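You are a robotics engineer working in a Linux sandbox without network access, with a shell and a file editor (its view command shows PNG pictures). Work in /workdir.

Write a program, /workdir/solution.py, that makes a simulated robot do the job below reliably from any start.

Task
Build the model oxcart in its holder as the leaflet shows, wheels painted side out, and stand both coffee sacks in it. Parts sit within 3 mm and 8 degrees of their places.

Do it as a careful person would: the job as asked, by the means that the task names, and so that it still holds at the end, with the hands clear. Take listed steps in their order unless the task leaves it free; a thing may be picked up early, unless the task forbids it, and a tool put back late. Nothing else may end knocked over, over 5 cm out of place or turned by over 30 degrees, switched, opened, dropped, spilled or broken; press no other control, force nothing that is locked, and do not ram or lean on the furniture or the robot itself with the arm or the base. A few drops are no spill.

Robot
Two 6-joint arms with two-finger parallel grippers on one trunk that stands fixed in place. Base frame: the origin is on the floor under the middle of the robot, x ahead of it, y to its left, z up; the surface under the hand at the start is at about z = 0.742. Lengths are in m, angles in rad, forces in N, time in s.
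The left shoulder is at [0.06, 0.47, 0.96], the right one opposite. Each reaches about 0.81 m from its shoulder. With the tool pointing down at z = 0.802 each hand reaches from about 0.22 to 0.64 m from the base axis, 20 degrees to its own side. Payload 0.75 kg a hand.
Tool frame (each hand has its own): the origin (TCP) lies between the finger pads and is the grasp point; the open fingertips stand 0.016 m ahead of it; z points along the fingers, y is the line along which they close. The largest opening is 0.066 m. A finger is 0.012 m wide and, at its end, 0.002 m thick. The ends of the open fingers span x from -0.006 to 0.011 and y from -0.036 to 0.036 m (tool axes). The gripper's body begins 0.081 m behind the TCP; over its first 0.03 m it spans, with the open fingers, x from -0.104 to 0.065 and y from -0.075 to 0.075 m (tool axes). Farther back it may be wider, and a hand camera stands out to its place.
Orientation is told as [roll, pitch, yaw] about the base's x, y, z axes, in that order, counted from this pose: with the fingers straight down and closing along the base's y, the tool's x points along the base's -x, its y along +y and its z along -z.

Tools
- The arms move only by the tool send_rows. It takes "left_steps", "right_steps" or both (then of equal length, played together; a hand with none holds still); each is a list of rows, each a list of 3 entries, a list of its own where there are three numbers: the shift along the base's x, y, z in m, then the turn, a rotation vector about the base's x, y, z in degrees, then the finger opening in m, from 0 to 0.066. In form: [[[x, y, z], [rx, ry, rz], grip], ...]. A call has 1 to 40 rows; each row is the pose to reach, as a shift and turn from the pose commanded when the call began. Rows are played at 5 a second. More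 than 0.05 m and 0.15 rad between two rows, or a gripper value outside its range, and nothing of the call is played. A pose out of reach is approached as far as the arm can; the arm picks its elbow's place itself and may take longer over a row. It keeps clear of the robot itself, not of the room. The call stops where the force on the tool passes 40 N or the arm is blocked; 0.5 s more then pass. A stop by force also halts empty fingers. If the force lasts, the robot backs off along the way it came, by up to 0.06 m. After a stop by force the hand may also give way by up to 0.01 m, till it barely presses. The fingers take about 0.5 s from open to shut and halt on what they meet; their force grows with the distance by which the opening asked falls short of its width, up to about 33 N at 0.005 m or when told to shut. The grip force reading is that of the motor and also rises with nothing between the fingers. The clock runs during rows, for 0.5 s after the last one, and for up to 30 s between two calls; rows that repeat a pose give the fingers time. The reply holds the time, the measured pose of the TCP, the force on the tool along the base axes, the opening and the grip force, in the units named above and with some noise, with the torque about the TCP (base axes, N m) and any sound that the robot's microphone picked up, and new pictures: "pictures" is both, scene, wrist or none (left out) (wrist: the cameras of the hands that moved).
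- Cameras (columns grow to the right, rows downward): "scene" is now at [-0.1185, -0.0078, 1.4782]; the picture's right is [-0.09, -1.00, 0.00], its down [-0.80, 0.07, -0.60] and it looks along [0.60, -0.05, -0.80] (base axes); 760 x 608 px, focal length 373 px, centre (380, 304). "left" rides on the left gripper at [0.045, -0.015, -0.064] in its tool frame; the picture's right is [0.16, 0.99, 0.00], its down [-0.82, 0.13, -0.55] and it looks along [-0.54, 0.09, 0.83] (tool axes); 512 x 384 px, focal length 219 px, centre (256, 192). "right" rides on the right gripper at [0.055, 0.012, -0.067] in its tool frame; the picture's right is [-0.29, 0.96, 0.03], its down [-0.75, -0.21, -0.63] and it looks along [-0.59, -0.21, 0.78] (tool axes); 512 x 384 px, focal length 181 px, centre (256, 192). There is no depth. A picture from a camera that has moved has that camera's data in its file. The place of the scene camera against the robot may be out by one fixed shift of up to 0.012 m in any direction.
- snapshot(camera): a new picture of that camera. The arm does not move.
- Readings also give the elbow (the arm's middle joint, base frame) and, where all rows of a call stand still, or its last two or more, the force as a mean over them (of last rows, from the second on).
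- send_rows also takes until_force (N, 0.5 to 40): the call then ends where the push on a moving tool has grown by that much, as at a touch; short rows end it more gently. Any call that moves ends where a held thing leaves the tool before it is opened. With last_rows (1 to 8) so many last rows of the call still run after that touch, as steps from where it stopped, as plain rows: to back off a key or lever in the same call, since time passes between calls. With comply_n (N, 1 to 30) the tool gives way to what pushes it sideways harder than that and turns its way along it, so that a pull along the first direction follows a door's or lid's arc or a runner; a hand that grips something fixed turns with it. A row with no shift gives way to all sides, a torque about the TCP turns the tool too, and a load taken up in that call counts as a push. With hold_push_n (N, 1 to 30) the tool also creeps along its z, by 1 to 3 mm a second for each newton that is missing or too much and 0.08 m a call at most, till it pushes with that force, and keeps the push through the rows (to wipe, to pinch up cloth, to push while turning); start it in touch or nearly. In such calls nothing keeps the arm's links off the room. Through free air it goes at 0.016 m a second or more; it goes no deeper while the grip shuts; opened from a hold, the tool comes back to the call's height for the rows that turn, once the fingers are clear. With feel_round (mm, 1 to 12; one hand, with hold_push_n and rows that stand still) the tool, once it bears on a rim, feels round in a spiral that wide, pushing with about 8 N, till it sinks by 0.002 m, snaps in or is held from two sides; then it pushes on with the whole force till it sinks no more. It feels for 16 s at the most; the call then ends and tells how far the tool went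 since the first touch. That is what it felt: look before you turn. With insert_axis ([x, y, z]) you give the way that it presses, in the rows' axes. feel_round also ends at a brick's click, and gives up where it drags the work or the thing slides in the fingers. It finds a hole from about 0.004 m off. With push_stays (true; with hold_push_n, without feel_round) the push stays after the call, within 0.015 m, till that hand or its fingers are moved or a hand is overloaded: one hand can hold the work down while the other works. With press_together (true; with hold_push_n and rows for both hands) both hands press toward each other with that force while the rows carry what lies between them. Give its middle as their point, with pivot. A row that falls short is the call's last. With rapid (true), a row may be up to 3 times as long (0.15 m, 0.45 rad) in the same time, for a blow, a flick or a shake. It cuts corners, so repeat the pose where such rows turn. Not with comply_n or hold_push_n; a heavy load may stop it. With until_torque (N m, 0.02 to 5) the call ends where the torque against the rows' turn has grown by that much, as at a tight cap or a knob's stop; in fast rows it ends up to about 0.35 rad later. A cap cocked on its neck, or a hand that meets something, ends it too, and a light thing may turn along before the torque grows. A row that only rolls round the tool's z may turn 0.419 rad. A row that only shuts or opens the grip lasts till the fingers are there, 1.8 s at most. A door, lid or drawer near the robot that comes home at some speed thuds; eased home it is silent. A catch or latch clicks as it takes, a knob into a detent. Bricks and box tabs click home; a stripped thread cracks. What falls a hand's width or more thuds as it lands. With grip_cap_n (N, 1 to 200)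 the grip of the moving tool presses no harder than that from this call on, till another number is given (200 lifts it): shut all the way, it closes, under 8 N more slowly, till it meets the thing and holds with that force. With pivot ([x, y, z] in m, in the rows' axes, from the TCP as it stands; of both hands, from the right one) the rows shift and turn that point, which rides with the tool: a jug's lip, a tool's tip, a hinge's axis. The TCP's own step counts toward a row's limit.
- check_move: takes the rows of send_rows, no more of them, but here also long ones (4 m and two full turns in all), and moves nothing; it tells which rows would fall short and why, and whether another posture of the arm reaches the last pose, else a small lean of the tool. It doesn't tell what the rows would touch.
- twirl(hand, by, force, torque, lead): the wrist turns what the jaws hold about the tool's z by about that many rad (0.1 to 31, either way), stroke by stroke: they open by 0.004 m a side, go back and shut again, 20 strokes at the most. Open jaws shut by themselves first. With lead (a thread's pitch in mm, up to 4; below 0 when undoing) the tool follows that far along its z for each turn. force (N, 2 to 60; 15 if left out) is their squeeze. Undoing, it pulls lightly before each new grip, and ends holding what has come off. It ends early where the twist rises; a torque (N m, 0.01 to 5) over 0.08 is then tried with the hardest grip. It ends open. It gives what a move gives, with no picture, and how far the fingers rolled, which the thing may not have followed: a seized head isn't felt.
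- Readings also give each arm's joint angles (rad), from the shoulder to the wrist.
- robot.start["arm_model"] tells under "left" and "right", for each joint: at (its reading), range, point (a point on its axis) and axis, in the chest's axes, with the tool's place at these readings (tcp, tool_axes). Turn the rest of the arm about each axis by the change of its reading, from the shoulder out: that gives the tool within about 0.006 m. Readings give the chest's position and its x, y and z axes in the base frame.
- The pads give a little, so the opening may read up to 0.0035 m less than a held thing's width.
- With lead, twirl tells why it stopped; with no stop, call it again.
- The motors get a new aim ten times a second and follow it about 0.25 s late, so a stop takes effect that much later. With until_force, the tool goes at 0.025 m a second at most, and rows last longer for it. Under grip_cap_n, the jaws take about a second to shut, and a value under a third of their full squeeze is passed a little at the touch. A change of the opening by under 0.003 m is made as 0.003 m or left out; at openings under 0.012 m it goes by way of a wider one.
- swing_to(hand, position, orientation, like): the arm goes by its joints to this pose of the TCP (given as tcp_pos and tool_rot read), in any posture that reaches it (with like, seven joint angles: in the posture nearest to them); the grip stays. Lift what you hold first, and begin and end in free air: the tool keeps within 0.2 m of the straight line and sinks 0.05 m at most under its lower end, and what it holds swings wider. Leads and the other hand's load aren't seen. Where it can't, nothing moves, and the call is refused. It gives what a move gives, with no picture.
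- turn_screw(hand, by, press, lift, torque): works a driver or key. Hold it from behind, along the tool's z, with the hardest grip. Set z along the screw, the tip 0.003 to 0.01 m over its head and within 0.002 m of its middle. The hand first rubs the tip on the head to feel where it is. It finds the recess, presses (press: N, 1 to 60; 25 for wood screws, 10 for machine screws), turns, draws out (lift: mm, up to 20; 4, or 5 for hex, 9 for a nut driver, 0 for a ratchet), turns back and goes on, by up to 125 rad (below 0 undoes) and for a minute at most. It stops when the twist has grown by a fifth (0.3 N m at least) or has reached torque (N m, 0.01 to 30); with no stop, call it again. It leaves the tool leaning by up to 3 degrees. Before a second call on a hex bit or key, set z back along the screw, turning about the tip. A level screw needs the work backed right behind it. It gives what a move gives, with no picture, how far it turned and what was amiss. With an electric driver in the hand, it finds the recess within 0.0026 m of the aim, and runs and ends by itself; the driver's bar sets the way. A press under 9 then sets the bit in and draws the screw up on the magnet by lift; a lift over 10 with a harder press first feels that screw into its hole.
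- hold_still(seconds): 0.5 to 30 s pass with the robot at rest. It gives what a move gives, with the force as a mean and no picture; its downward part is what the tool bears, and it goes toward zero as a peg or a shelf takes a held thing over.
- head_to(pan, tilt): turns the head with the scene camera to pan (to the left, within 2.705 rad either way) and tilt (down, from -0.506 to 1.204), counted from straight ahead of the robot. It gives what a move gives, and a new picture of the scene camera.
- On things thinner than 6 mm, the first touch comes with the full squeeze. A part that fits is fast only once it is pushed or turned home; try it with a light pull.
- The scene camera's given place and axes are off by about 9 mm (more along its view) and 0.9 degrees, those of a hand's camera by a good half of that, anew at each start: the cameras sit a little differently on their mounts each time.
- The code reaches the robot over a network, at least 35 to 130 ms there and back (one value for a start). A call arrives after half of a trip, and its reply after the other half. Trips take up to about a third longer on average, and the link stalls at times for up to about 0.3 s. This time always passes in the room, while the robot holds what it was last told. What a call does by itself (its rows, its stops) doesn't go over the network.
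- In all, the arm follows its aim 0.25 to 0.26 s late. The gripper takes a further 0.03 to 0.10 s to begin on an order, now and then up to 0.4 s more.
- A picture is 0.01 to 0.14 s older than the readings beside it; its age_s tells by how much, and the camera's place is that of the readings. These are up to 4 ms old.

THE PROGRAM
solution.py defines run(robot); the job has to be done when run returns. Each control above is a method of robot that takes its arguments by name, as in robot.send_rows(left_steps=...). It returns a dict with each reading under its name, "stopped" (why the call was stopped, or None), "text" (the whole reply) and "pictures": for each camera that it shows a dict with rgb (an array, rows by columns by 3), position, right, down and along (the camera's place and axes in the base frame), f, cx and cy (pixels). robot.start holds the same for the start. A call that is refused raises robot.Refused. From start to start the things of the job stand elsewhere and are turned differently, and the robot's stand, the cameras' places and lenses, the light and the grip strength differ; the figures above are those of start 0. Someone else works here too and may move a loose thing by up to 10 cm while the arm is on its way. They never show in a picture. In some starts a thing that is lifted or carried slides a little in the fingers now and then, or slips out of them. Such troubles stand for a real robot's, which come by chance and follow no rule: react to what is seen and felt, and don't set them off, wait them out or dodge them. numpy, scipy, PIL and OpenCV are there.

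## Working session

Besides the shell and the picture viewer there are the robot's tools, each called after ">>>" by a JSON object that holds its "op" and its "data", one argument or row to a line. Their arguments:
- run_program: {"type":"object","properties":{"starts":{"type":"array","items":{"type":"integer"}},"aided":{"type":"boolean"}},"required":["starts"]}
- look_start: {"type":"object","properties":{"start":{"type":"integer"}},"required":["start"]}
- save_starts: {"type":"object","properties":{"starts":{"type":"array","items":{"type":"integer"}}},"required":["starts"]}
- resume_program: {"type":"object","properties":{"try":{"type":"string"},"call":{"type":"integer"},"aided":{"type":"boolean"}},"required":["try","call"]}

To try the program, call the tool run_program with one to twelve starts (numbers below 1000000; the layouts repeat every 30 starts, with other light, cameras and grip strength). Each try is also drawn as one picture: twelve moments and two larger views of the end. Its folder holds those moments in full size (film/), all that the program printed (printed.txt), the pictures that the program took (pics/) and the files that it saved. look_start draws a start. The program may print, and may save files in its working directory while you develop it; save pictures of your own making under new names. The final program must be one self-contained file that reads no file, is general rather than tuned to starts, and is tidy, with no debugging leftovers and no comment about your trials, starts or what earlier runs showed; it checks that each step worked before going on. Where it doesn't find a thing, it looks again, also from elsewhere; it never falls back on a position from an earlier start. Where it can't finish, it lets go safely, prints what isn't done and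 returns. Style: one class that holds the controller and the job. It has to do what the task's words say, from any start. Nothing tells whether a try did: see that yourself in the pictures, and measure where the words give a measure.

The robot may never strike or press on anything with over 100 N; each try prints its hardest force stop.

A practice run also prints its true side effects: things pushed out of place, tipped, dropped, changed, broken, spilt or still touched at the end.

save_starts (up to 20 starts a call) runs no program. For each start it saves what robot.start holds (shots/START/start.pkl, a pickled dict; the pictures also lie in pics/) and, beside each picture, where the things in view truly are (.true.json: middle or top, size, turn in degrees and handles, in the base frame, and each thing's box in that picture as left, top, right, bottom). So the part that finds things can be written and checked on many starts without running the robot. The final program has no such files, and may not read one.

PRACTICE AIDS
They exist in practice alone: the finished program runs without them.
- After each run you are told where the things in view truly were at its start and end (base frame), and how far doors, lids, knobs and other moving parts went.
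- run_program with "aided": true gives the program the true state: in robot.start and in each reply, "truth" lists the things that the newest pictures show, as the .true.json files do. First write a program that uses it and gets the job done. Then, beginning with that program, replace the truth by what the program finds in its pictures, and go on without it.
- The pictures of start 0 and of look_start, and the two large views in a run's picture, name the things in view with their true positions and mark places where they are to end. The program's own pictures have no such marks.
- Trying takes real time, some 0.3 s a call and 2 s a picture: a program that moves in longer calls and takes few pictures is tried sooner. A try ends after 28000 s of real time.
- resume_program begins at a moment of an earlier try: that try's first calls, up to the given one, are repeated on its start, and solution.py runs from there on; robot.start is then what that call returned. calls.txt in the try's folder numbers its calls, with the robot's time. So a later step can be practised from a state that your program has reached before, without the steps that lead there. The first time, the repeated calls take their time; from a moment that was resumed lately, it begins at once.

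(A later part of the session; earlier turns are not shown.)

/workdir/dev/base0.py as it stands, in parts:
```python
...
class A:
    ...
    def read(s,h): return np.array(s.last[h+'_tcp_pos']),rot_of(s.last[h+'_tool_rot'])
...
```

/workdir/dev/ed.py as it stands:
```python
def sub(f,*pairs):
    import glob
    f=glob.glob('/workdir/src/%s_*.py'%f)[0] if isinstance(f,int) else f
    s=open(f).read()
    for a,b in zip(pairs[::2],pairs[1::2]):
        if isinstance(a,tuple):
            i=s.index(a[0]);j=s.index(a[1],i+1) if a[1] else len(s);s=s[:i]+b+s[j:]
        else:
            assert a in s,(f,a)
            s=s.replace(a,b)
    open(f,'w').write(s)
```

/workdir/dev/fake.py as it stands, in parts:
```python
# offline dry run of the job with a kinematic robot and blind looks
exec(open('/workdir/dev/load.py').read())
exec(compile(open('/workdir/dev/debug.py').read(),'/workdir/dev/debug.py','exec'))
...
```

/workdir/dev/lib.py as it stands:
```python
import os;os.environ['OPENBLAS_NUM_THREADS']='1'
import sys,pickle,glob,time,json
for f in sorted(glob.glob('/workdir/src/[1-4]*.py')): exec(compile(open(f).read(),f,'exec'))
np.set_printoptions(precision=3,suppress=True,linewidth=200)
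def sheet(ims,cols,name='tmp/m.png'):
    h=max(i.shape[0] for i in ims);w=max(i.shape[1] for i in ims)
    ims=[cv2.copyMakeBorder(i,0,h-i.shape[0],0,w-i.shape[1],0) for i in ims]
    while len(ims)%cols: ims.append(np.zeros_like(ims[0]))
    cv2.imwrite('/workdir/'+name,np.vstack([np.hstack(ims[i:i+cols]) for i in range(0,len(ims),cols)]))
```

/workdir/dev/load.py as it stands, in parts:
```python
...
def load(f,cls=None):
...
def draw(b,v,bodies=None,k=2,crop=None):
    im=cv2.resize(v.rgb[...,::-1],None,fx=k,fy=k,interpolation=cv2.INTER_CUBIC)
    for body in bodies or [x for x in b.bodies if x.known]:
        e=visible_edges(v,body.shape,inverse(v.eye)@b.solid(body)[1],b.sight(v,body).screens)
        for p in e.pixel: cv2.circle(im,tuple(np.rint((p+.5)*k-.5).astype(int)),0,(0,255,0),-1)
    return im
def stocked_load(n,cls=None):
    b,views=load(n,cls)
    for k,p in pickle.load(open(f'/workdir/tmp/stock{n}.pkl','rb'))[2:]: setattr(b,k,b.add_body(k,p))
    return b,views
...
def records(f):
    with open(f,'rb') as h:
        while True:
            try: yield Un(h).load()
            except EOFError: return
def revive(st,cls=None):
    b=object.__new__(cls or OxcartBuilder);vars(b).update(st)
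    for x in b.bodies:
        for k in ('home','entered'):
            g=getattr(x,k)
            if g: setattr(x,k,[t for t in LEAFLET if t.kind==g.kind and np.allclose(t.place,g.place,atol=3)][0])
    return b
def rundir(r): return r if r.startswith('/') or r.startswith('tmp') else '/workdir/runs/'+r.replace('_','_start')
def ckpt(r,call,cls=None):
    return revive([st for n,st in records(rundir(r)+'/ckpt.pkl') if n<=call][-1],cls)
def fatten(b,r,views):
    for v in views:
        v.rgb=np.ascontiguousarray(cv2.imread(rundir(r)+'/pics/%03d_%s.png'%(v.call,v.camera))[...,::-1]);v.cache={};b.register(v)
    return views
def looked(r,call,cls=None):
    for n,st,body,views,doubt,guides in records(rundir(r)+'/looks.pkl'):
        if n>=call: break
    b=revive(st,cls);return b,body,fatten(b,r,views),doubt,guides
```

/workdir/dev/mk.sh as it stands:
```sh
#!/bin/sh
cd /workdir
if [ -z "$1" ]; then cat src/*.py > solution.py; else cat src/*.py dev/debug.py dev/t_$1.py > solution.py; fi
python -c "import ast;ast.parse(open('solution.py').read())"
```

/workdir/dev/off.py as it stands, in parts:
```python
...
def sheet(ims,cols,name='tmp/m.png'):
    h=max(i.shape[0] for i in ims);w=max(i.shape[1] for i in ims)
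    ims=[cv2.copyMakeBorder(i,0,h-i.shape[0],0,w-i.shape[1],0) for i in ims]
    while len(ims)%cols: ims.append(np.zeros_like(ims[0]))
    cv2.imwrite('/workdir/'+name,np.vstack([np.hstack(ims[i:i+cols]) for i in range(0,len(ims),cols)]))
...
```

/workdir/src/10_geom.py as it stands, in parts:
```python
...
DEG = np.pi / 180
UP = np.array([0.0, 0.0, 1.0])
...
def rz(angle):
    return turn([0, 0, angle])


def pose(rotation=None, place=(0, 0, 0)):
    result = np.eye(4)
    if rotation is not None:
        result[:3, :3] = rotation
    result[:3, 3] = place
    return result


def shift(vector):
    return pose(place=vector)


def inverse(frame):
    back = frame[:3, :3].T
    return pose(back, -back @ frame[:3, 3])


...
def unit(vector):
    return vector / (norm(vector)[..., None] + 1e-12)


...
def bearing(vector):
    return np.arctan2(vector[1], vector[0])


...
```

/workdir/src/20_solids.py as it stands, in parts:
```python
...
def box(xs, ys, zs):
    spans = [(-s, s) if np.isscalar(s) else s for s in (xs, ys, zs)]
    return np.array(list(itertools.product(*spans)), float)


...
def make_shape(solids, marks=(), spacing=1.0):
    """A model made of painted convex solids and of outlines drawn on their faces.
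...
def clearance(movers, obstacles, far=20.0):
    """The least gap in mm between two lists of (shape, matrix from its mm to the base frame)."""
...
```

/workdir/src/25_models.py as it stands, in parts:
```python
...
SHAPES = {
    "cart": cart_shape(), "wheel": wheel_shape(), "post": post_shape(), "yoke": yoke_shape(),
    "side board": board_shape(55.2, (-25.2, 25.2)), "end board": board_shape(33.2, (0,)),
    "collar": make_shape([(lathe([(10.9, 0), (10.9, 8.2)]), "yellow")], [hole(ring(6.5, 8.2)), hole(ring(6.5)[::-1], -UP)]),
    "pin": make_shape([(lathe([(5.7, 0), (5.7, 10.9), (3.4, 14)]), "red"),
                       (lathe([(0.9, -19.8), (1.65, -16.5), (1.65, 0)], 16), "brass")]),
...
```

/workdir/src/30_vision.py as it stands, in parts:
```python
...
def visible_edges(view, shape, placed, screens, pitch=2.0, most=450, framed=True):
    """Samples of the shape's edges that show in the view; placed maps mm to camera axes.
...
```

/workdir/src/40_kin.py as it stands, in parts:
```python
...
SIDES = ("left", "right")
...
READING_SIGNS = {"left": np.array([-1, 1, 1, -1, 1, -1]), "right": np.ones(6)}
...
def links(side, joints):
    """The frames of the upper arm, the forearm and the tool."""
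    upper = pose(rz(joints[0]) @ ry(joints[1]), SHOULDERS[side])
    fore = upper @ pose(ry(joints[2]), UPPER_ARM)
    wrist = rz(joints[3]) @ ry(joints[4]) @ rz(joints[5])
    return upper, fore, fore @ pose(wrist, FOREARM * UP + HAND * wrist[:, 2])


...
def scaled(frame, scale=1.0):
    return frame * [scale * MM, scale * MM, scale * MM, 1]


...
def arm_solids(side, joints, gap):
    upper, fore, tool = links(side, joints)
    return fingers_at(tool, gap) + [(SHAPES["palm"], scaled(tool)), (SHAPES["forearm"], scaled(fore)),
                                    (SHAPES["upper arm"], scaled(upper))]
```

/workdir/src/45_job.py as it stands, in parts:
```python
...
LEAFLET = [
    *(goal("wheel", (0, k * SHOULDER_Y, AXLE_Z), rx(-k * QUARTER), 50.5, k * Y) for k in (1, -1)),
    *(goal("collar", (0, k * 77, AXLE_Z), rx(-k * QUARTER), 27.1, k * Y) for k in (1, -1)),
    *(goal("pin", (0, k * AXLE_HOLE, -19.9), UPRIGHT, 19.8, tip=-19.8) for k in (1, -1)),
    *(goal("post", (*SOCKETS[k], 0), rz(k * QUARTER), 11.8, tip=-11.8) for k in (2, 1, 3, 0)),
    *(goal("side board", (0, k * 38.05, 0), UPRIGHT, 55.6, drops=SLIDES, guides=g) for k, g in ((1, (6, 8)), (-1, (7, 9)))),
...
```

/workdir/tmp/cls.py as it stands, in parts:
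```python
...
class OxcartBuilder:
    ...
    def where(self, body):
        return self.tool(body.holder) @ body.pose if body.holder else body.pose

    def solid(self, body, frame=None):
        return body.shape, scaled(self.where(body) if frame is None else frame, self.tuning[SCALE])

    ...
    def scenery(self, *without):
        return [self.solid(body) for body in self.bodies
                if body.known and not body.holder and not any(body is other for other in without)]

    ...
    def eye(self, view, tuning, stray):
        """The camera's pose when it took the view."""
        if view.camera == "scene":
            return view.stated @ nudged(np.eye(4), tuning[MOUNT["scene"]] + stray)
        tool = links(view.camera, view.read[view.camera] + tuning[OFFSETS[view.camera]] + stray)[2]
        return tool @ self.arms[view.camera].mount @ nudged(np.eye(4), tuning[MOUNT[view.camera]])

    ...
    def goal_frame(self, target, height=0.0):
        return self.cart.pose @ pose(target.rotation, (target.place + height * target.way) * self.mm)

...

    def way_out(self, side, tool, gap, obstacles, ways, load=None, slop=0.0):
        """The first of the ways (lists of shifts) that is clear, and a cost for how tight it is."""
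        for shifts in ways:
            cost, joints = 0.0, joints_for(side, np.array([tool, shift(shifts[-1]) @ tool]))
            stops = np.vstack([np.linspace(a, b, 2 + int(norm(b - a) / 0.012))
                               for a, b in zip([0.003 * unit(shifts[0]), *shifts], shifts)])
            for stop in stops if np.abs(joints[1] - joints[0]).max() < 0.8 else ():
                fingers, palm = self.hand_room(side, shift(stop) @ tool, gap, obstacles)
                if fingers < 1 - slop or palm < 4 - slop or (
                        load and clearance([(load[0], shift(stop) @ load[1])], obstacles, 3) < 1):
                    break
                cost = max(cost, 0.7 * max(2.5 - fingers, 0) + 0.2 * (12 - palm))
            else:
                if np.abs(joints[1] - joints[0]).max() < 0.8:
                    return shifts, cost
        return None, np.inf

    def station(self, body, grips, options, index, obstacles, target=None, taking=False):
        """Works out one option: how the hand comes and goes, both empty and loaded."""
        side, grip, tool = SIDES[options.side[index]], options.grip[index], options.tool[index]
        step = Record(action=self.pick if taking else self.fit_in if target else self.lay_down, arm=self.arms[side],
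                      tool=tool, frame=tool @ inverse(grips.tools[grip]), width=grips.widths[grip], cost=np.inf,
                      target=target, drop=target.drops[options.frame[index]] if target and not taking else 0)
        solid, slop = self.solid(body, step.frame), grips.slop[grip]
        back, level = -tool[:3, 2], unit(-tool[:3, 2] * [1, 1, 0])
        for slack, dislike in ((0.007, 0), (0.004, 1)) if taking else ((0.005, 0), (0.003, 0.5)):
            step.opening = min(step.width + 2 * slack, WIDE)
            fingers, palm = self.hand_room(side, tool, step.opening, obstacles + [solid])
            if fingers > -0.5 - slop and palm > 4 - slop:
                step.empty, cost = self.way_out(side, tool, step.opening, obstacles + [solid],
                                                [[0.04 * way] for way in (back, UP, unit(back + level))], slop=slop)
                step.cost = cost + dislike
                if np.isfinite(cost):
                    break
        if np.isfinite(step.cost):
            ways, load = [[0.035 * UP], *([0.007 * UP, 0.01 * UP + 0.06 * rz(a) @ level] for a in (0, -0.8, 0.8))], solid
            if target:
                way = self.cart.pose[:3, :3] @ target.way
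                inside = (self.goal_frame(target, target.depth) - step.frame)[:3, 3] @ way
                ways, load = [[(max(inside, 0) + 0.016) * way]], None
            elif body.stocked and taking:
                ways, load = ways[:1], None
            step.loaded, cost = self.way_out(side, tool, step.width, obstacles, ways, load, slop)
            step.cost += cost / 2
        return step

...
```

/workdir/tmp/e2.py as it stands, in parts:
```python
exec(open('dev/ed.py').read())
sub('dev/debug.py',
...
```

```bash
cd /workdir && ls shots | tr '\n' ' '; ls shots/1 shots/1/pics; python - <<'EOF'
import json,glob
print(json.load(open(glob.glob('/workdir/shots/1/pics/*scene*.true.json')[0])))
EOF
sed -n 1,30p tmp/top.py; head -c 600 tmp/all.txt; ls runs/013_start1/pics | head -30 | tr '\n' ' '; ls runs/013_start1/pics | wc -l
```

```text
0 1 10 11 12 13 14 15 16 17 18 19 2 20 21 22 23 24 25 26 27 28 29 3 4 5 6 7 8 9 shots/1:
pics
start.pkl

shots/1/pics:
000_left.json
000_left.png
000_left.true.json
000_right.json
000_right.png
000_right.true.json
000_scene.json
000_scene.png
000_scene.true.json
{'time_s': 0.0, 'things': [{'name': 'painted wheel', 'centre': [0.323, 0.119, 0.744], 'size': [0.102, 0.102, 0.022], 'yaw': -103.0, 'tilt': 0, 'foot_top_z': [0.733, 0.755], 'box': [334, 302, 372, 336]}, {'name': 'axle collar', 'centre': [0.478, 0.205, 0.737], 'size': [0.02, 0.019, 0.008], 'yaw': -127.0, 'tilt': 0, 'foot_top_z': [0.733, 0.741], 'box': [328, 270, 335, 276]}, {'name': 'painted wheel', 'centre': [0.364, -0.226, 0.744], 'size': [0.102, 0.102, 0.022], 'yaw': -99.0, 'tilt': 0, 'foot_top_z': [0.733, 0.755], 'box': [461, 298, 500, 331]}, {'name': 'axle collar', 'centre': [0.575, -0.009, 0.737], 'size': [0.02, 0.019, 0.008], 'yaw': -146.0, 'tilt': 0, 'foot_top_z': [0.733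, 0.741]}, {'name': 'grooved post', 'centre': [0.458, 0.396, 0.782], 'size': [0.015, 0.015, 0.072], 'yaw': 101.0, 'tilt': 0, 'foot_top_z': [0.746, 0.818], 'box': [257, 255, 267, 272]}, {'name': 'grooved post', 'centre': [0.467, 0.351, 0.782], 'size': [0.015, 0.015, 0.072], 'yaw': 101.0, 'tilt': 0, 'foot_top_z': [0.746, 0.818], 'box': [273, 253, 283, 271]}, {'name': 'grooved post', 'centre': [0.476, 0.305, 0.782], 'size': [0.015, 0.015, 0.072], 'yaw': 5.0, 'tilt': 0, 'foot_top_z': [0.746, 0.818], 'box': [290, 253, 299, 269]}, {'name': 'grooved post', 'centre': [0.484, 0.259, 0.782], 'size': [0.015, 0.015, 0.072], 'yaw': 101.0, 'tilt': 0, 'foot_top_z': [0.746, 0.818], 'box': [307, 251, 315, 268]}, {'name': 'linchpin', 'centre': [0.265, 0.431, 0.738], 'size': [0.011, 0.011, 0.032], 'yaw': 158.0, 'tilt': 90, 'foot_top_z': [0.733, 0.744], 'box': [228, 326, 238, 332]}, {'name': 'linchpin', 'centre': [0.322, 0.285, 0.738], 'size': [0.011, 0.011, 0.032], 'yaw': 135.0, 'tilt': 90, 'foot_top_z': [0.733, 0.744]}, {'name': 'side board', 'centre': [0.488, -0.09, 0.767], 'size': [0.103, 0.005, 0.053], 'yaw': 8.0, 'tilt': 0, 'foot_top_z': [0.74, 0.793], 'box': [427, 253, 436, 289]}, {'name': 'side board', 'centre': [0.498, -0.164, 0.767], 'size': [0.103, 0.005, 0.053], 'yaw': 8.0, 'tilt': 0, 'foot_top_z': [0.74, 0.793], 'box': [451, 251, 463, 287]}, {'name': 'end board', 'centre': [0.493, -0.127, 0.767], 'size': [0.062, 0.005, 0.053], 'yaw': -172.0, 'tilt': 0, 'foot_top_z': [0.74, 0.793], 'box': [441, 257, 448, 282]}, {'name': 'end board', 'centre': [0.503, -0.2, 0.767], 'size': [0.062, 0.005, 0.053], 'yaw': -172.0, 'tilt': 0, 'foot_top_z': [0.74, 0.793], 'box': [465, 256, 474, 281]}, {'name': 'ox yoke', 'centre': [0.583, 0.276, 0.743], 'size': [0.123, 0.015, 0.02], 'yaw': -104.0, 'tilt':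 0, 'foot_top_z': [0.733, 0.753], 'box': [296, 238, 333, 253]}, {'name': 'little coffee sack', 'centre': [0.322, -0.338, 0.766], 'size': [0.04, 0.04, 0.066], 'yaw': 97.0, 'tilt': 0, 'foot_top_z': [0.733, 0.799], 'box': [518, 315, 539, 337]}]}
import pickle,cv2,numpy as np,json
ims=[]
for s in range(30):
    d=pickle.load(open(f'shots/{s}/start.pkl','rb'));p=d['pictures']['scene']
    X,Y=np.meshgrid(np.arange(.85,.15,-.0025),np.arange(.62,-.62,-.0025),indexing='ij')
    Q=np.stack([X,Y,0*X+.745],-1)-p['position']
    z=Q@p['along'];u=Q@p['right']/z*p['f']+p['cx'];v=Q@p['down']/z*p['f']+p['cy']
    im=cv2.remap(p['rgb'][:,:,::-1],u.astype('f4'),v.astype('f4'),cv2.INTER_CUBIC)
    cv2.putText(im,str(s),(5,20),0,.7,(255,255,255),2)
    ims.append(im)
cv2.imwrite('tmp/m.png',np.vstack([np.hstack(ims[10+i*4:10+i*4+4]) for i in range(5)]))
START 0 16
    ['axle collar', [0.341, -0.005, 0.747], [0.023, 0.022, 0.009], 93.0, 0, [0.742, 0.752]])
    ['axle collar', [0.517, -0.428, 0.747], [0.023, 0.022, 0.009], -105.0, 0, [0.742, 0.752]])
    ['end board', [0.528, -0.299, 0.78], [0.069, 0.005, 0.059], 175.0, 0, [0.751, 0.81]])
    ['end board', [0.534, -0.216, 0.78], [0.069, 0.005, 0.059], 175.0, 0, [0.751, 0.81]])
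    ['grooved post', [0.61, 0.362, 0.797], [0.017, 0.017, 0.08], 108.0, 0, [0.757, 0.837]])
    ['grooved post', [0.626, 0.312, 0.797], [0.017, 0.017, 0.08], 110.0, 0, [0.757, 0.837]])
    ['grooved post', [0.642, 0.263, 000_left.json 000_left.png 000_right.json 000_right.png 000_scene.json 000_scene.png 006_scene.json 006_scene.png 009_left.json 009_left.png 011_left.json 011_left.png 014_right.json 014_right.png 016_right.json 016_right.png 019_left.json 019_left.png 021_left.json 021_left.png 024_left.json 024_left.png 026_left.json 026_left.png 029_left.json 029_left.png 032_left.json 032_left.png 034_left.json 034_left.png 64
```

```bash
cd /workdir && cat > tmp/e3.py <<'EOF'
exec(open('dev/ed.py').read())
sub('dev/load.py',"%(v.call,v.camera)","%(v.call+1,v.camera)")
sub(70,
'''ways, load=None, slop=0.0):
        """The first of the ways (lists of shifts) that is clear, and a cost for how tight it is."""''',
'''ways, slop, load=None, hindrances=()):
        """The first of the ways (lists of shifts) that is clear for hand and load, and a cost for how tight it is."""''',
'load and clearance([(load[0], shift(stop) @ load[1])], obstacles, 3) < 1)','load and clearance([(load[0], shift(stop) @ load[1])], hindrances, 3) < 1)',
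'unit(back + level))], slop=slop)','unit(back + level))], slop)',
('''            ways, load = [[0.035 * UP]''','''            step.cost += cost / 2'''),
'''            ways = [[0.035 * UP], *([0.007 * UP, 0.01 * UP + 0.06 * rz(a) @ level] for a in (0, -0.8, 0.8))]
            hindrances = obstacles
            if target:
                way = self.cart.pose[:3, :3] @ target.way
                inside = max((self.goal_frame(target, target.depth) - step.frame)[:3, 3] @ way, 0)
                ways = [[(inside + 0.016) * way], [(inside + 0.003) * way, (inside + 0.005) * way + 0.025 * UP]]
                hindrances = self.scenery(body, self.cart, *(other for other in self.bodies if other.home))
            elif body.stocked and taking:
                ways, hindrances = ways[:1], []
            step.loaded, cost = self.way_out(side, tool, step.width, obstacles, ways, slop, solid, hindrances)
''')
EOF
python tmp/e3.py; cat > tmp/t.py <<'EOF'
exec(open('/workdir/dev/load.py').read())
for n in [0,1,2,6,8,10,11,12,13,20,22,23,24,25]:
    b,v=stocked_load(n);fixed=[b.solid(x) for x in b.bodies if x.kind in('block','rack','post','side board','end board')]
    print(n,[[round(clearance([(SHAPES['wheel'],scaled(b.goal_frame(g,g.depth+h),b.tuning[0]))],fixed,40)) for h in (-20,0,6,16)] for g in LEAFLET[:2]])
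EOF
python tmp/t.py; dev/mk.sh job
```

```text
0 [[40, 40, 40, 38], [27, 8, 2, -7]]
1 [[40, 40, 40, 40], [17, -2, -7, -9]]
2 [[23, 8, 4, -4], [40, 39, 35, 28]]
6 [[40, 40, 36, 28], [40, 40, 40, 40]]
8 [[40, 40, 40, 40], [40, 40, 40, 40]]
10 [[40, 40, 40, 34], [40, 40, 40, 40]]
11 [[40, 36, 31, 23], [40, 40, 40, 40]]
12 [[40, 40, 40, 40], [40, 40, 40, 34]]
13 [[40, 40, 40, 40], [40, 40, 40, 37]]
20 [[40, 40, 40, 40], [40, 40, 40, 40]]
22 [[40, 38, 32, 22], [29, 19, 14, 7]]
23 [[27, 17, 14, 8], [40, 40, 40, 40]]
24 [[39, 31, 25, 16], [20, 6, 2, -5]]
25 [[40, 40, 40, 40], [40, 40, 40, 40]]
```

>>> {"op": "run_program", "data": {
  "starts": [6,8,10,20],
  "aided": true
}}

```text
start 6: the program ran to its end; ended at 210 s after 90 calls; force stops 0; side effects: cart collar is still touched; picture: runs/014_start6/film.png
truly, at the start (base frame, m): painted wheel middle [0.329, 0.129, 0.759], turned -29.0 degrees; axle collar middle [0.35, -0.014, 0.751], turned -153.0 degrees; painted wheel middle [0.456, -0.193, 0.759], turned 4.0 degrees; axle collar middle [0.407, -0.021, 0.751], turned -162.0 degrees; grooved post middle [0.525, 0.287, 0.801], turned 177.0 degrees; grooved post middle [0.518, 0.236, 0.801], turned 81.0 degrees; grooved post middle [0.51, 0.185, 0.801], turned 81.0 degrees; grooved post middle [0.502, 0.135, 0.801], turned 85.0 degrees; linchpin middle [0.562, 0.046, 0.753], turned -20.0 degrees; linchpin middle [0.259, 0.236, 0.753], turned -60.0 degrees; linchpin middle [0.634, 0.076, 0.753], turned -35.0 degrees; side board middle [0.482, -0.327, 0.784], turned -165.0 degrees; side board middle [0.503, -0.407, 0.784], turned -165.0 degrees; end board middle [0.492, -0.367, 0.784], turned -165.0 degrees; end board middle [0.513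, -0.447, 0.784], turned -165.0 degrees; ox yoke middle [0.332, 0.344, 0.758], turned 89.0 degrees
truly, at the end (base frame, m): painted wheel middle [0.329, 0.129, 0.759], turned -29.0 degrees; axle collar middle [0.35, -0.014, 0.751], turned -153.0 degrees; painted wheel middle [0.456, -0.193, 0.759], turned 4.0 degrees; axle collar middle [0.222, 0.01, 0.792], turned -172.0 degrees; grooved post middle [0.525, 0.287, 0.801], turned 177.0 degrees; grooved post middle [0.518, 0.236, 0.801], turned 81.0 degrees; grooved post middle [0.51, 0.185, 0.801], turned 81.0 degrees; grooved post middle [0.502, 0.135, 0.801], turned 85.0 degrees; linchpin middle [0.259, 0.236, 0.753], turned -60.0 degrees; linchpin middle [0.634, 0.076, 0.753], turned -35.0 degrees; side board middle [0.482, -0.327, 0.784], turned -165.0 degrees; side board middle [0.503, -0.407, 0.784], turned -165.0 degrees; end board middle [0.492, -0.367, 0.784], turned -165.0 degrees; end board middle [0.513, -0.447, 0.784], turned -165.0 degrees; ox yoke middle [0.332, 0.344, 0.758], turned 89.0 degrees; little coffee sack middle [0.334, -0.303, 0.783], turned -142.0 degrees
                            ~~~~~~~~~~~~~~^^^^^
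           ~~~~~~~~~~~~^^
Refused: row 1 steps farther than a row can; nothing moved

calls 90 clock 209 real 416 wait 179 cpu 128

start 8: the program ran to its end; ended at 151 s after 67 calls; force stops 0; side effects: none; picture: runs/014_start8/film.png
truly, at the start (base frame, m): painted wheel middle [0.313, 0.188, 0.755], turned 115.0 degrees; axle collar middle [0.365, -0.124, 0.748], turned -100.0 degrees; painted wheel middle [0.276, -0.247, 0.755], turned 173.0 degrees; axle collar middle [0.216, -0.104, 0.748], turned 22.0 degrees; grooved post middle [0.489, 0.296, 0.794], turned -89.0 degrees; grooved post middle [0.486, 0.248, 0.794], turned 86.0 degrees; grooved post middle [0.483, 0.2, 0.794], turned 86.0 degrees; grooved post middle [0.48, 0.152, 0.794], turned -1.0 degrees; linchpin middle [0.514, 0.361, 0.749], turned 37.0 degrees; linchpin middle [0.698, 0.195, 0.749], turned 137.0 degrees; linchpin middle [0.315, 0.063, 0.749], turned -35.0 degrees; side board middle [0.525, -0.301, 0.778], turned -17.0 degrees; side board middle [0.502, -0.374, 0.778], turned -17.0 degrees; end board middle [0.513, -0.338, 0.778], turned 163.0 degrees; end board middle [0.491, -0.411, 0.778], turned 163.0 degrees; ox yoke middle [0.548, -0.024, 0.754], turned 163.0 degrees
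truly, at the end (base frame, m): painted wheel middle [0.313, 0.188, 0.755], turned 115.0 degrees; axle collar middle [0.365, -0.124, 0.748], turned -100.0 degrees; painted wheel middle [0.276, -0.247, 0.755], turned 173.0 degrees; grooved post middle [0.489, 0.296, 0.794], turned -89.0 degrees; grooved post middle [0.486, 0.248, 0.794], turned 86.0 degrees; grooved post middle [0.483, 0.2, 0.794], turned 86.0 degrees; grooved post middle [0.48, 0.152, 0.794], turned -1.0 degrees; linchpin middle [0.514, 0.361, 0.749], turned 37.0 degrees; linchpin middle [0.315, 0.063, 0.749], turned -35.0 degrees; side board middle [0.525, -0.301, 0.778], turned -17.0 degrees; side board middle [0.502, -0.374, 0.778], turned -17.0 degrees; end board middle [0.513, -0.338, 0.778], turned 163.0 degrees; end board middle [0.491, -0.411, 0.778], turned 163.0 degrees; ox yoke middle [0.548, -0.024, 0.754], turned 163.0 degrees; little coffee sack middle [0.257, -0.439, 0.778], turned -164.0 degrees; little coffee sack middle [0.344, -0.379, 0.778], turned 49.0 degrees
too many troubles
calls 67 clock 151 real 364 wait 139 cpu 119

start 10: the program ran to its end; ended at 209 s after 85 calls; force stops 0; side effects: none; picture: runs/014_start10/film.png
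truly, at the start (base frame, m): painted wheel middle [0.33, 0.141, 0.744], turned 3.0 degrees; painted wheel middle [0.343, -0.156, 0.744], turned 120.0 degrees; axle collar middle [0.592, -0.06, 0.736], turned -95.0 degrees; grooved post middle [0.548, 0.367, 0.783], turned 77.0 degrees; grooved post middle [0.537, 0.32, 0.783], turned 77.0 degrees; grooved post middle [0.525, 0.273, 0.783], turned 77.0 degrees; grooved post middle [0.514, 0.225, 0.783], turned 77.0 degrees; linchpin middle [0.723, 0.257, 0.738], turned 167.0 degrees; linchpin middle [0.234, 0.096, 0.738], turned 89.0 degrees; linchpin middle [0.676, 0.158, 0.738], turned -167.0 degrees; side board middle [0.485, -0.179, 0.767], turned -1.0 degrees; side board middle [0.483, -0.257, 0.767], turned -1.0 degrees; end board middle [0.484, -0.218, 0.767], turned 179.0 degrees; end board middle [0.483, -0.296, 0.767], turned 179.0 degrees; ox yoke middle [0.364, 0.383, 0.743], turned 97.0 degrees; little coffee sack middle [0.336, -0.333, 0.766], turned -130.0 degrees
truly, at the end (base frame, m): 
co~ too many troubles
calls 85 clock 209 real 412 wait 184 cpu 124

start 20: the program ran to its end; ended at 138 s after 67 calls; force stops 0; side effects: none; picture: runs/014_start20/film.png
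truly, at the start (base frame, m): painted wheel middle [0.323, 0.132, 0.746], turned -117.0 degrees; axle collar middle [0.59, -0.025, 0.739], turned 136.0 degrees; painted wheel middle [0.308, -0.17, 0.746], turned 4.0 degrees; grooved post middle [0.498, 0.427, 0.784], turned 109.0 degrees; grooved post middle [0.513, 0.383, 0.784], turned 109.0 degrees; grooved post middle [0.529, 0.339, 0.784], turned 109.0 degrees; grooved post middle [0.544, 0.295, 0.784], turned 114.0 degrees; linchpin middle [0.48, 0.177, 0.74], turned 168.0 degrees; linchpin middle [0.54, 0.078, 0.74], turned -174.0 degrees; linchpin middle [0.215, 0.175, 0.74], turned 13.0 degrees; side board middle [0.498, -0.205, 0.769], turned 19.0 degrees; side board middle [0.521, -0.275, 0.769], turned 19.0 degrees; end board middle [0.509, -0.24, 0.769], turned -161.0 degrees; end board middle [0.533, -0.31, 0.769], turned -161.0 degrees; ox yoke middle [0.34, 0.394, 0.745], turned -148.0 degrees; little coffee sack middle [0.328, -0.284, 0.768], turned 10.0 degrees
truly, at the end (base frame, m): painted wheel middle [0.323, 0.132, 0.746], turned -117.0 degrees; axle collar middle [0.59, -0.025, 0.739], turned 136.0 degrees; painted wheel middle [0.308, -0.17, 0.746], turned 4.0 degrees; grooved post middle [0.498, 0.427, 0.784], turned 109.0 degrees; grooved post middle [0.513, 0.383, 0.784], turned 109.0 degrees; grooved post middle [0.529, 0.339, 0.784], turned 109.0 degrees; grooved post middle [0.544, 0.295, 0.784], turned 114.0 degrees; linchpin middle [0.54, 0.078, 0.74], turned -174.0 degrees; side board middle [0.498, -0.205, 0.769], turned 19.0 degrees; side board middle [0.521, -0.275, 0.769], turned 19.0 degrees; end board middle [0.509, -0.24, 0.769], turned -161.0 degrees; end board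 middle [0.533, -0.31, 0.769], turned -161.0 degrees; ox yoke middle [0.34, 0.394, 0.745], turned -148.0 degrees; little coffee sack middle [0.328, -0.284, 0.768], turned 10.0 degrees; little coffee sack middle [0.493, -0.459, 0.768], turned -90.0 degrees; post block middle [0.495, 0.352, 0.747], turned -71.0 degrees
too many troubles
calls 67 clock 138 real 354 wait 130 cpu 115
```

```bash
cd /workdir && for s in 6 8 10 20; do echo == $s; cut -c1-230 runs/014_start$s/log.txt | grep -v '^  File\|^    ' | head -30; done; tail -12 runs/014_start6/moves.txt
```

```text
== 6
[67 145s] stock [1023.4, 510.8, -67.9, 832.0, 117.2, -2.6, 8.7, 7.8, -5.3, 0.5, -0.3, -0.3, -3.6, 0.1, 0.9, -13.1, -2.4, -5.8, -4.0, 4.6, -1.0, 4.9, 2.8, -15.9, 0.3, 2.5, 54.3, 22.4, 10.7, -1.8, 3.6, -6.3, 19.0, 21.4, -43.7] []
[67 145s] PLAN 2 collar aside pR44!3>lR-48>pL15>fL60 [402.9, -18.9, 745.3]
[70 183s]   look coll 0.97/0.79 rC114:1.0 rC386:0.6 d [-0.2, 0.2, -0.2, -0.0, -0.4, -0.1] w [-0.2, 0.2, -0.2]
[72 186s]   look coll 0.97/0.71 rC112:1.0 rC387:0.5 rC121:1.0 rC362:0.5 d [-0.2, -0.4, -1.4, -0.3, -0.5, 0.7] w [-0.2, -0.4, -1.4]
[78 193s]   look coll 0.97/0.69 rC112:1.0 rC386:0.5 rC121:0.9 rC364:0.5 rC122:1.0 rC297:0.5 d [-0.1, -0.1, 0.1, -0.1, -0.8, -1.2] w [-0.1, -0.1, 0.1]
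[84 201s]   gap 21.4 of 22.31
[86 203s]   look coll 0.99/0.81 rC101:1.0 rC276:0.7 d [0.0, 0.2, -0.3, 0.4, -3.2, -0.6] w [0.8, 0.2, 0.5]
[86 203s] PLAN 2 collar aside lR-45>pL15>fL45 [403.9, -26.3, 772.3]
[88 208s]   look coll 0.98/0.82 rC101:1.0 rC0:0.0 d [0.1, 0.2, 1.1, -0.8, 4.9, -0.6] w [0.1, -0.3, -1.0]
[90 209s] Traceback (most recent call last):
Refused: row 1 steps farther than a row can; nothing moved

== 8
[67 151s] stock [955.2, 445.2, -78.5, 820.1, -106.9, -4.8, 5.6, 18.6, -12.4, 0.5, -3.0, -0.6, -2.8, 9.5, -0.9, 2.4, -8.9, -1.6, 2.2, -6.6, 0.7, -2.1, -5.2, -9.6, -24.7, 11.9, 11.3, 29.3, -13.1, -21.6, 4.8, 5.2, 20.1, 41.6, -78.4] 
[67 151s] TROUBLE no way to bring the yoke
[67 151s] TROUBLE no way to bring the yoke
[67 151s] TROUBLE no way to bring the yoke
[67 151s] TROUBLE no way to bring the yoke
[67 151s] TROUBLE no way to bring the yoke
[67 151s] TROUBLE no way to bring the yoke
[67 151s] Traceback (most recent call last):
<run_path>.Trouble: no way to bring the yoke

During handling of the above exception, another exception occurred:

Traceback (most recent call last):
SystemError: too many troubles

== 10
[67 137s] stock [971.5, 472.2, 34.3, 813.1, -21.6, -5.8, 2.9, -7.4, 1.2, -18.1, -5.2, 0.4, -1.3, -4.4, 3.9, 0.4, -7.8, 8.8, -5.1, -1.7, 8.7, 8.6, 0.6, 23.4, -1.4, 1.9, -25.7, 65.8, -12.3, 16.8, -2.5, 2.8, -3.0, -5.7, -27.6] []
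[67 137s] PLAN 2 collar aside pL-22>lL-22>pL44>fL-61 [560.8, 98.2, 731.4]
[70 174s]   look coll 0.94/0.67 lC90:0.9 lC172:0.6 d [-0.5, -0.3, -0.7, -0.0, 0.1, -0.7] w [-0.5, -0.3, -0.7]
[72 176s]   look coll 0.93/0.60 lC91:0.9 lC172:0.5 lC102:0.9 lC137:0.5 d [-0.2, 1.2, 1.3, 0.3, -0.0, 0.4] w [-0.2, 1.2, 1.3]
[76 180s]   look coll 0.90/0.55 lC91:0.9 lC168:0.5 lC101:0.9 lC138:0.5 lC112:0.9 lC131:0.6 d [0.5, -0.1, -0.3, 0.2, 0.0, -1.4] w [0.5, -0.1, -0.3]
[77 182s]   gap 20.1 of 21.18
[79 184s]   look coll 0.97/0.58 lC87:1.0 lC186:0.5 d [-1.6, 0.1, 1.0, -1.3, 0.3, 0.6] w [0.3, -1.7, -0.2]
[79 184s] PLAN 2 collar aside lL-22>pL44>fL-61 [559.2, 98.0, 762.1]
[81 194s]   look coll 0.98/0.69 lC87:1.0 lC310:0.7 d [-0.2, 0.1, 0.2, -0.6, -0.4, 0.3] w [0.3, -0.5, 0.2]
[84 206s] !! send_rows None ['heard: thud, thud']
[85 209s] DONE collar
[85 209s] TROUBLE no way to bring the collar
[85 209s] TROUBLE no way to bring the collar
[85 209s] TROUBLE no way to bring the collar
[85 209s] TROUBLE no way to bring the collar
[85 209s] TROUBLE no way to bring the collar
[85 209s] TROUBLE no way to bring the collar
[85 209s] Traceback (most recent call last):
<run_path>.Trouble: no way to bring the collar

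During handling of the above exception, another exception occurred:

Traceback (most recent call last):
SystemError: too many troubles

== 20
[67 138s] stock [923.0, 452.8, 10.9, 812.2, 57.6, 6.5, 1.0, 4.1, 1.2, 19.1, 8.8, 0.8, -2.5, -5.5, -3.7, 6.2, 0.5, -0.5, -0.9, -5.2, 2.7, -9.5, -6.9, -17.5, -1.2, 0.1, 13.2, -21.1, 15.4, 0.4, 1.1, -0.6, -31.8, 35.0, -32.9] []
[67 138s] TROUBLE no way to bring the collar
[67 138s] TROUBLE no way to bring the collar
[67 138s] TROUBLE no way to bring the collar
[67 138s] TROUBLE no way to bring the collar
[67 138s] TROUBLE no way to bring the collar
[67 138s] TROUBLE no way to bring the collar
[67 138s] Traceback (most recent call last):
<run_path>.Trouble: no way to bring the collar

During handling of the above exception, another exception occurred:

Traceback (most recent call last):
SystemError: too many troubles

74 r - 0.008 True go [-0.3, -4.1, -5.0] err [-0.9, 1.4, 0.5] q [3.8, -3.1, 6.4, -6.5, -6.4, 1.9] lag [-7.1, -6.0, -2.7, -0.1, 3.6, 2.5] 011001
75 r - 0.008 True go [0.9, -1.4, -0.5] err [-0.8, 1.8, 1.6] q [3.8, -5.1, 6.4, -6.5, -6.4, 1.9] lag [-8.4, -2.9, -15.9, 6.8, 6.2, -2.5] 010110
76 r - 0.008 True go [0.8, -1.8, -1.6] err [-1.1, 1.8, 1.4] q [2.8, -3.1, 0.4, 0.5, -2.4, -2.1] lag [-8.8, -3.1, -12.2, 2.0, 4.5, 0.8] 010110
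77 r - 0.008 True go [1.1, -1.8, -1.4] err [-0.9, 1.4, 0.9] q [2.8, -1.1, -0.6, -1.5, -0.4, -0.1] lag [-9.7, -4.1, -11.2, 4.0, 3.3, 3.8] 010111
79 r - 0.008 True go [0.6, -1.4, -1.2] err [-0.2, 1.4, 1.5] q [1.8, -0.3, -4.1, -1.7, 1.5, -5.0] lag [-1.9, -4.4, 4.5, -1.7, 1.5, 8.7] 111011
80 r - 0.008 True go [0.2, -1.4, -1.5] err [-0.6, 1.9, 1.8] q [3.8, -0.3, -3.1, -5.7, 1.5, -4.0] lag [-12.0, -4.4, 4.9, 8.4, -3.0, 9.5] 011101
81 r - 0.008 True go [0.6, -1.9, -1.8] err [-0.6, 1.9, 1.8] q [3.8, -0.3, -3.1, -5.7, 1.5, -4.0] lag [-13.3, -4.4, 6.0, 10.4, -3.6, 10.9] 011101
82 r - 0.008 True go [0.6, -1.9, -1.8] err [-1.2, 2.2, 1.4] q [5.8, -3.3, 5.9, -10.7, -5.5, -4.0] lag [-16.6, -1.4, -1.9, 17.4, 2.9, 12.3] 011101
83 r - 0.008 True go [1.2, -2.2, -1.4] err [0.0, 1.1, 1.6] q [-0.2, -3.3, -1.1, 3.3, -1.5, 0.0] lag [-12.7, -1.3, -10.1, 7.1, 4.3, 9.7] 010111
85 r col 0.008 False go [0.0, -0.0, 35.0] err [1.4, -6.3, -7.1] q [-8.0, 4.3, 15.5, 4.6, -4.3, 8.9] lag [-4.7, -37.7, -13.4, 4.7, 7.7, -6.8] 001110
87 r col go [-185.0, 136.6, 19.6] err [5.2, -101.0, -2.0] q [234.1, -64.0, -62.9, -1206.7, 429.6, 383.9] lag [-238.1, 55.5, 61.1, 1209.4, -432.6, -384.9] 011100
89 r col 0.012 True go [-11.8, 96.6, -26.4] err [11.8, -96.6, 26.4] q [128.1, 23.3, -429.5, -2049.1, 932.8, 1557.8] lag [-142.6, -19.2, 439.0, 2062.6, -945.3, -1571.3] 011110
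```

```bash
cd /workdir && tail -6 runs/014_start6/calls.txt; tail -5 runs/014_start10/moves.txt; cat > tmp/t.py <<'EOF'
exec(open('/workdir/dev/load.py').read())
for c in (86,88):
    b,body,views,d,g=looked('014_6',c);a=b.arms['right'];print(a.read,a.aim,links('right',a.aim)[2],links('right',a.read)[2],sep='\n')
b,body,views,d,g=looked('014_10',81);a=b.arms['left'];print(b.where(body),b.table)
b=ckpt('014_10',85);print([(x.kind,x.pose[:3,3]) for x in b.bodies if x.kind=='collar'])
EOF
python tmp/t.py
```

```text
84 200.8 s send_rows
85 203.2 s send_rows
86 203.4 s snapshot
87 208.3 s send_rows
88 208.4 s snapshot
89 209.3 s send_rows
78 l col 0.008 False go [0.0, 0.0, 35.0] err [-1.1, 0.7, -4.3] q [-0.0, 9.0, -4.7, 1.2, 5.2, 1.7] lag [-1.6, -47.4, -5.1, -1.7, -7.4, -2.9] 000110
80 l col go [-361.5, -172.8, 3.5] err [0.6, -4.0, 59.8] q [-0.0, -93.5, -51.8, -52.1, 138.1, 65.2] lag [-2.5, 84.6, 49.5, 53.4, -141.8, -66.7] 011100
82 l col 0.012 True go [-0.6, 4.5, -88.0] err [0.6, 0.4, 81.9] q [-4.3, -149.3, -31.2, -49.1, 183.6, 75.8] lag [6.8, 152.5, 40.7, 62.6, -199.1, -89.3] 111100
83 l col 0.003 False go [-0.6, -0.4, -91.9] err [3.0, -2.3, 87.8] q [-0.3, -158.8, -33.7, -56.8, 185.3, 85.5] lag [4.3, 161.9, 31.2, 70.3, -200.8, -99.0] 110100
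85 l - 0.008 False go [-10.5, 11.1, 37.0] err [4.7, -1.8, 79.1] q [3.3, -62.4, -173.7, -34.2, 252.1, 80.8] lag [-5.1, 42.2, 183.2, 44.7, -264.6, -91.3] 001011[ WARN:0@0.802] global loadsave.cpp:275 findDecoder imread_('/workdir/runs/014_start6/pics/087_right.png'): can't open/read file: check file path/integrity
Traceback (most recent call last):
  File "/workdir/tmp/t.py", line 3, in <module>
    b,body,views,d,g=looked('014_6',c);a=b.arms['right'];print(a.read,a.aim,links('right',a.aim)[2],links('right',a.read)[2],sep='\n')
                     ~~~~~~^^^^^^^^^^^
  File "<string>", line 66, in looked
  File "<string>", line 61, in fatten
TypeError: 'NoneType' object is not subscriptable
```

View /workdir/runs/014_start10/film.png

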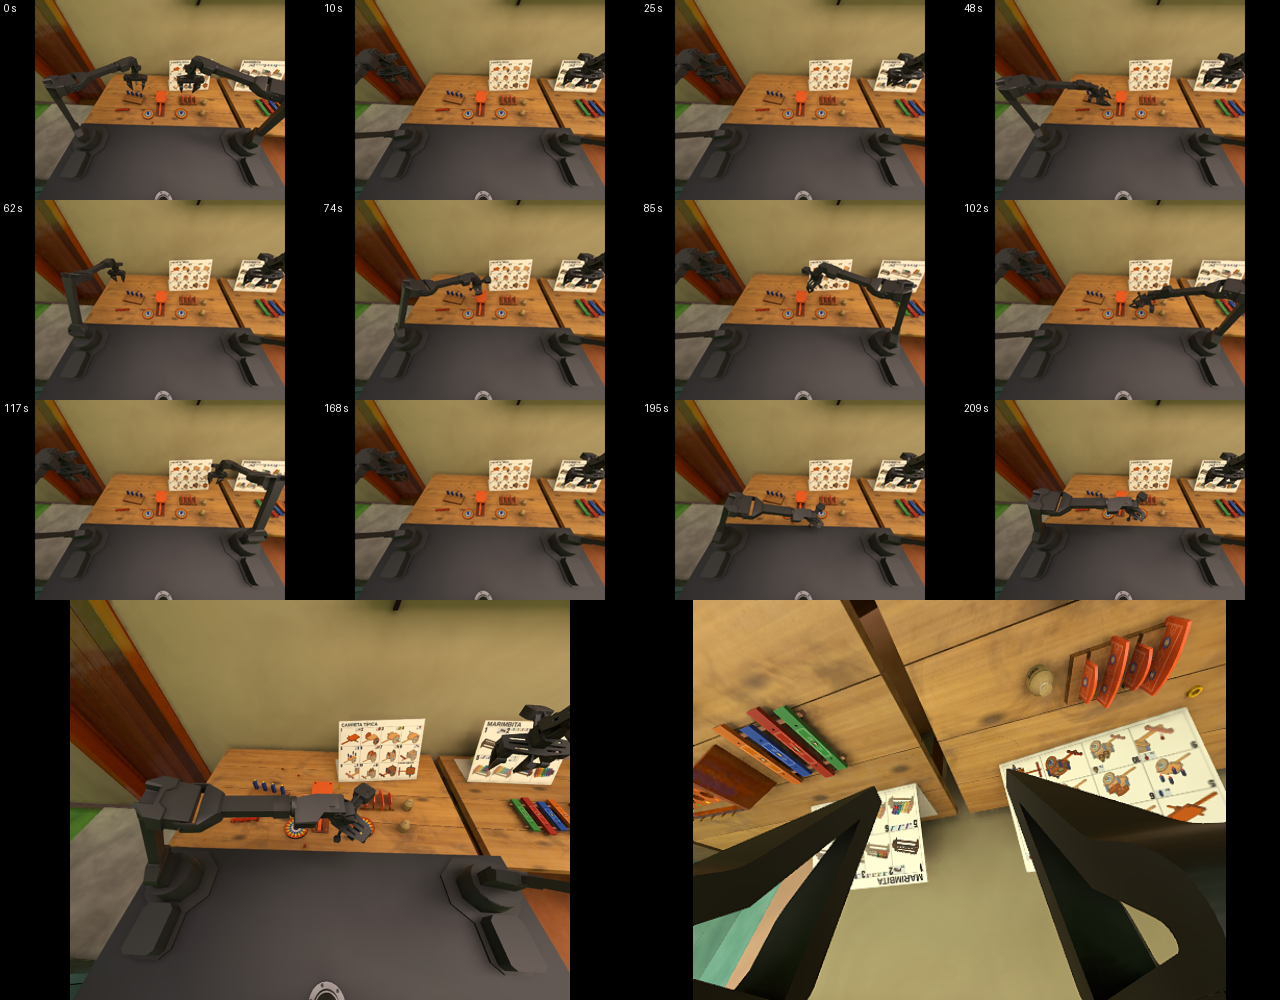

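```bash
cd /workdir && ls runs/014_start6/pics | tail -8 | tr '\n' ' '; cat > tmp/t.py <<'EOF'
exec(open('/workdir/dev/load.py').read())
P=(make_shape([(box((-400,171),600,(780,833)),'black')],spacing=10),scaled(np.eye(4)))
for r in ('014_6','014_10'):
  for n,st,body,views,doubt,guides in list(records(rundir(r)+'/looks.pkl'))[-1:]:
    b=revive(st);a=body.holder
    for q in (a.read,a.aim): print(n,q,links(a.side,q)[2][:3,3],[round(clearance([s],[P],99)) for s in arm_solids(a.side,q,.02)])
for r in ('014_6','014_10'):
  b=ckpt(r,900)
  for a in b.arms.values():
    for q in (a.read,a.aim): print(q,links(a.side,q)[2][:3,3],[round(clearance([s],[P],99)) for s in arm_solids(a.side,q,.02)])
d=pickle.load(open('shots/3/start.pkl','rb'))
for n in range(6):
  d=pickle.load(open(f'shots/{n}/start.pkl','rb'))
  for s in SIDES: 
    T=links(s,np.delete(d[s+'_joint angles'],2)*READING_SIGNS[s])[2];print((T[:3,3]-d[s+'_tcp_pos'])*1e3,end=' ')
  print(d['left_tcp_pos'],d['pictures']['left']['position'],d['pictures']['left']['right'],d['chest position'])
EOF
python tmp/t.py
```

```text
092_right.json 092_right.png 098_right.json 098_right.png 107_right.json 107_right.png 110_right.json 110_right.png 88 [ 1.35  0.81  1.19 -0.25  1.26 -0.88] [0.22 0.02 0.8 ] [1, 21, 26, 98, -38]
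88 [ 1.12  0.87  1.25  0.96  0.82 -1.27] [0.21 0.12 0.81] [17, 34, 25, 97, -34]
81 [-1.42  0.65  1.38  0.32  0.74 -0.81] [ 0.19 -0.09  0.85] [16, 4, 38, 99, -26]
81 [-1.42  0.74  1.43  0.37  0.6  -0.88] [ 0.18 -0.09  0.8 ] [-5, -22, -12, 77, -38]
[ 0.16 -0.46  1.89 -0.05  1.38 -0.01] [0.34 0.5  1.11] [99, 99, 99, 99, -24]
[ 0.16 -0.47  1.9  -0.06  1.38 -0.01] [0.34 0.5  1.11] [99, 99, 99, 99, -24]
[ 1.19  1.07  0.92 -0.81  1.38 -1.11] [ 0.39 -0.02  0.79] [99, 99, 48, 73, -14]
[ 1.18  1.04  0.9  -0.8   1.38 -1.12] [ 0.4  -0.01  0.81] [99, 99, 40, 88, -21]
[-1.43  0.5   1.26  0.29  1.02 -0.74] [ 0.19 -0.08  0.96] [82, 82, 99, 99, -21]
[-1.44  0.55  1.44  0.33  0.76 -0.83] [ 0.18 -0.08  0.89] [29, 29, 61, 99, -22]
[-0.17 -0.45  1.89  0.    1.4   0.03] [ 0.33 -0.52  1.1 ] [99, 99, 99, 99, -24]
[-0.17 -0.47  1.89  0.01  1.4   0.03] [ 0.33 -0.52  1.11] [99, 99, 99, 99, -24]
[ 0.07 -0.09 -0.37] [-0.22 -0.15 -0.19] [0.3577, 0.2157, 1.0556] [0.31 0.2  1.12] [-0.16  0.99  0.02] [0.0002, 0.0001, 0.9601]
[-0.    0.24 -0.51] [ 0.17 -0.28 -0.  ] [0.3191, 0.2695, 1.0755] [0.27 0.26 1.14] [-0.19  0.98  0.03] [0.0001, 0.0001, 0.96]
[ 0.06 -0.23  0.31] [ 0.23 -0.3  -0.09] [0.2859, 0.2083, 1.1147] [0.24 0.19 1.18] [-0.36  0.93 -0.01] [-0.0, -0.0, 0.96]
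[ 0.45  0.38 -0.69] [ 0.33 -0.36 -0.32] [0.3409, 0.0874, 1.0438] [0.29 0.07 1.11] [-0.18  0.98  0.05] [0.0002, -0.0001, 0.9601]
[-0.2  -0.13  0.28] [-0.36 -0.13  0.11] [0.3257, 0.1356, 1.0404] [0.28 0.12 1.11] [-0.14  0.99  0.03] [0.0002, -0.0, 0.9599]
[-0.02 -0.06  0.12] [-0.1   0.15 -0.09] [0.3739, 0.2828, 1.0355] [0.33 0.27 1.1 ] [-0.22  0.97 -0.02] [0.0001, 0.0001, 0.9601]
```

```bash
cd /workdir && rm -f tmp/m.png; cat > tmp/t.py <<'EOF'
exec(open('/workdir/dev/load.py').read())
ims=[]
for n in (10,12):
    b,views=stocked_load(n);print(b.leaflet.pose[:3,3],bearing(b.leaflet.pose[:,0])/DEG,b.tuning[:5],[t for t in b.truth if 'leaf' in t['name']])
    k=[len(visible_edges(v,b.leaflet.shape,inverse(v.eye)@b.solid(b.leaflet)[1],(),most=9999).index) for v in views]
    for i in [0]+list(np.argsort(k[1:])[-2:]+1): ims.append(cv2.resize(draw(b,views[i],[b.leaflet],1),(608,456)))
sheet(ims,3)
EOF
python tmp/t.py
```

```text
[ 0.66 -0.26  0.74] 4.0 [ 0.97  0.47  0.03  0.81 -0.02] []
[ 0.69 -0.18  0.74] 8.0 [0.97 0.51 0.11 0.83 0.01] []
```

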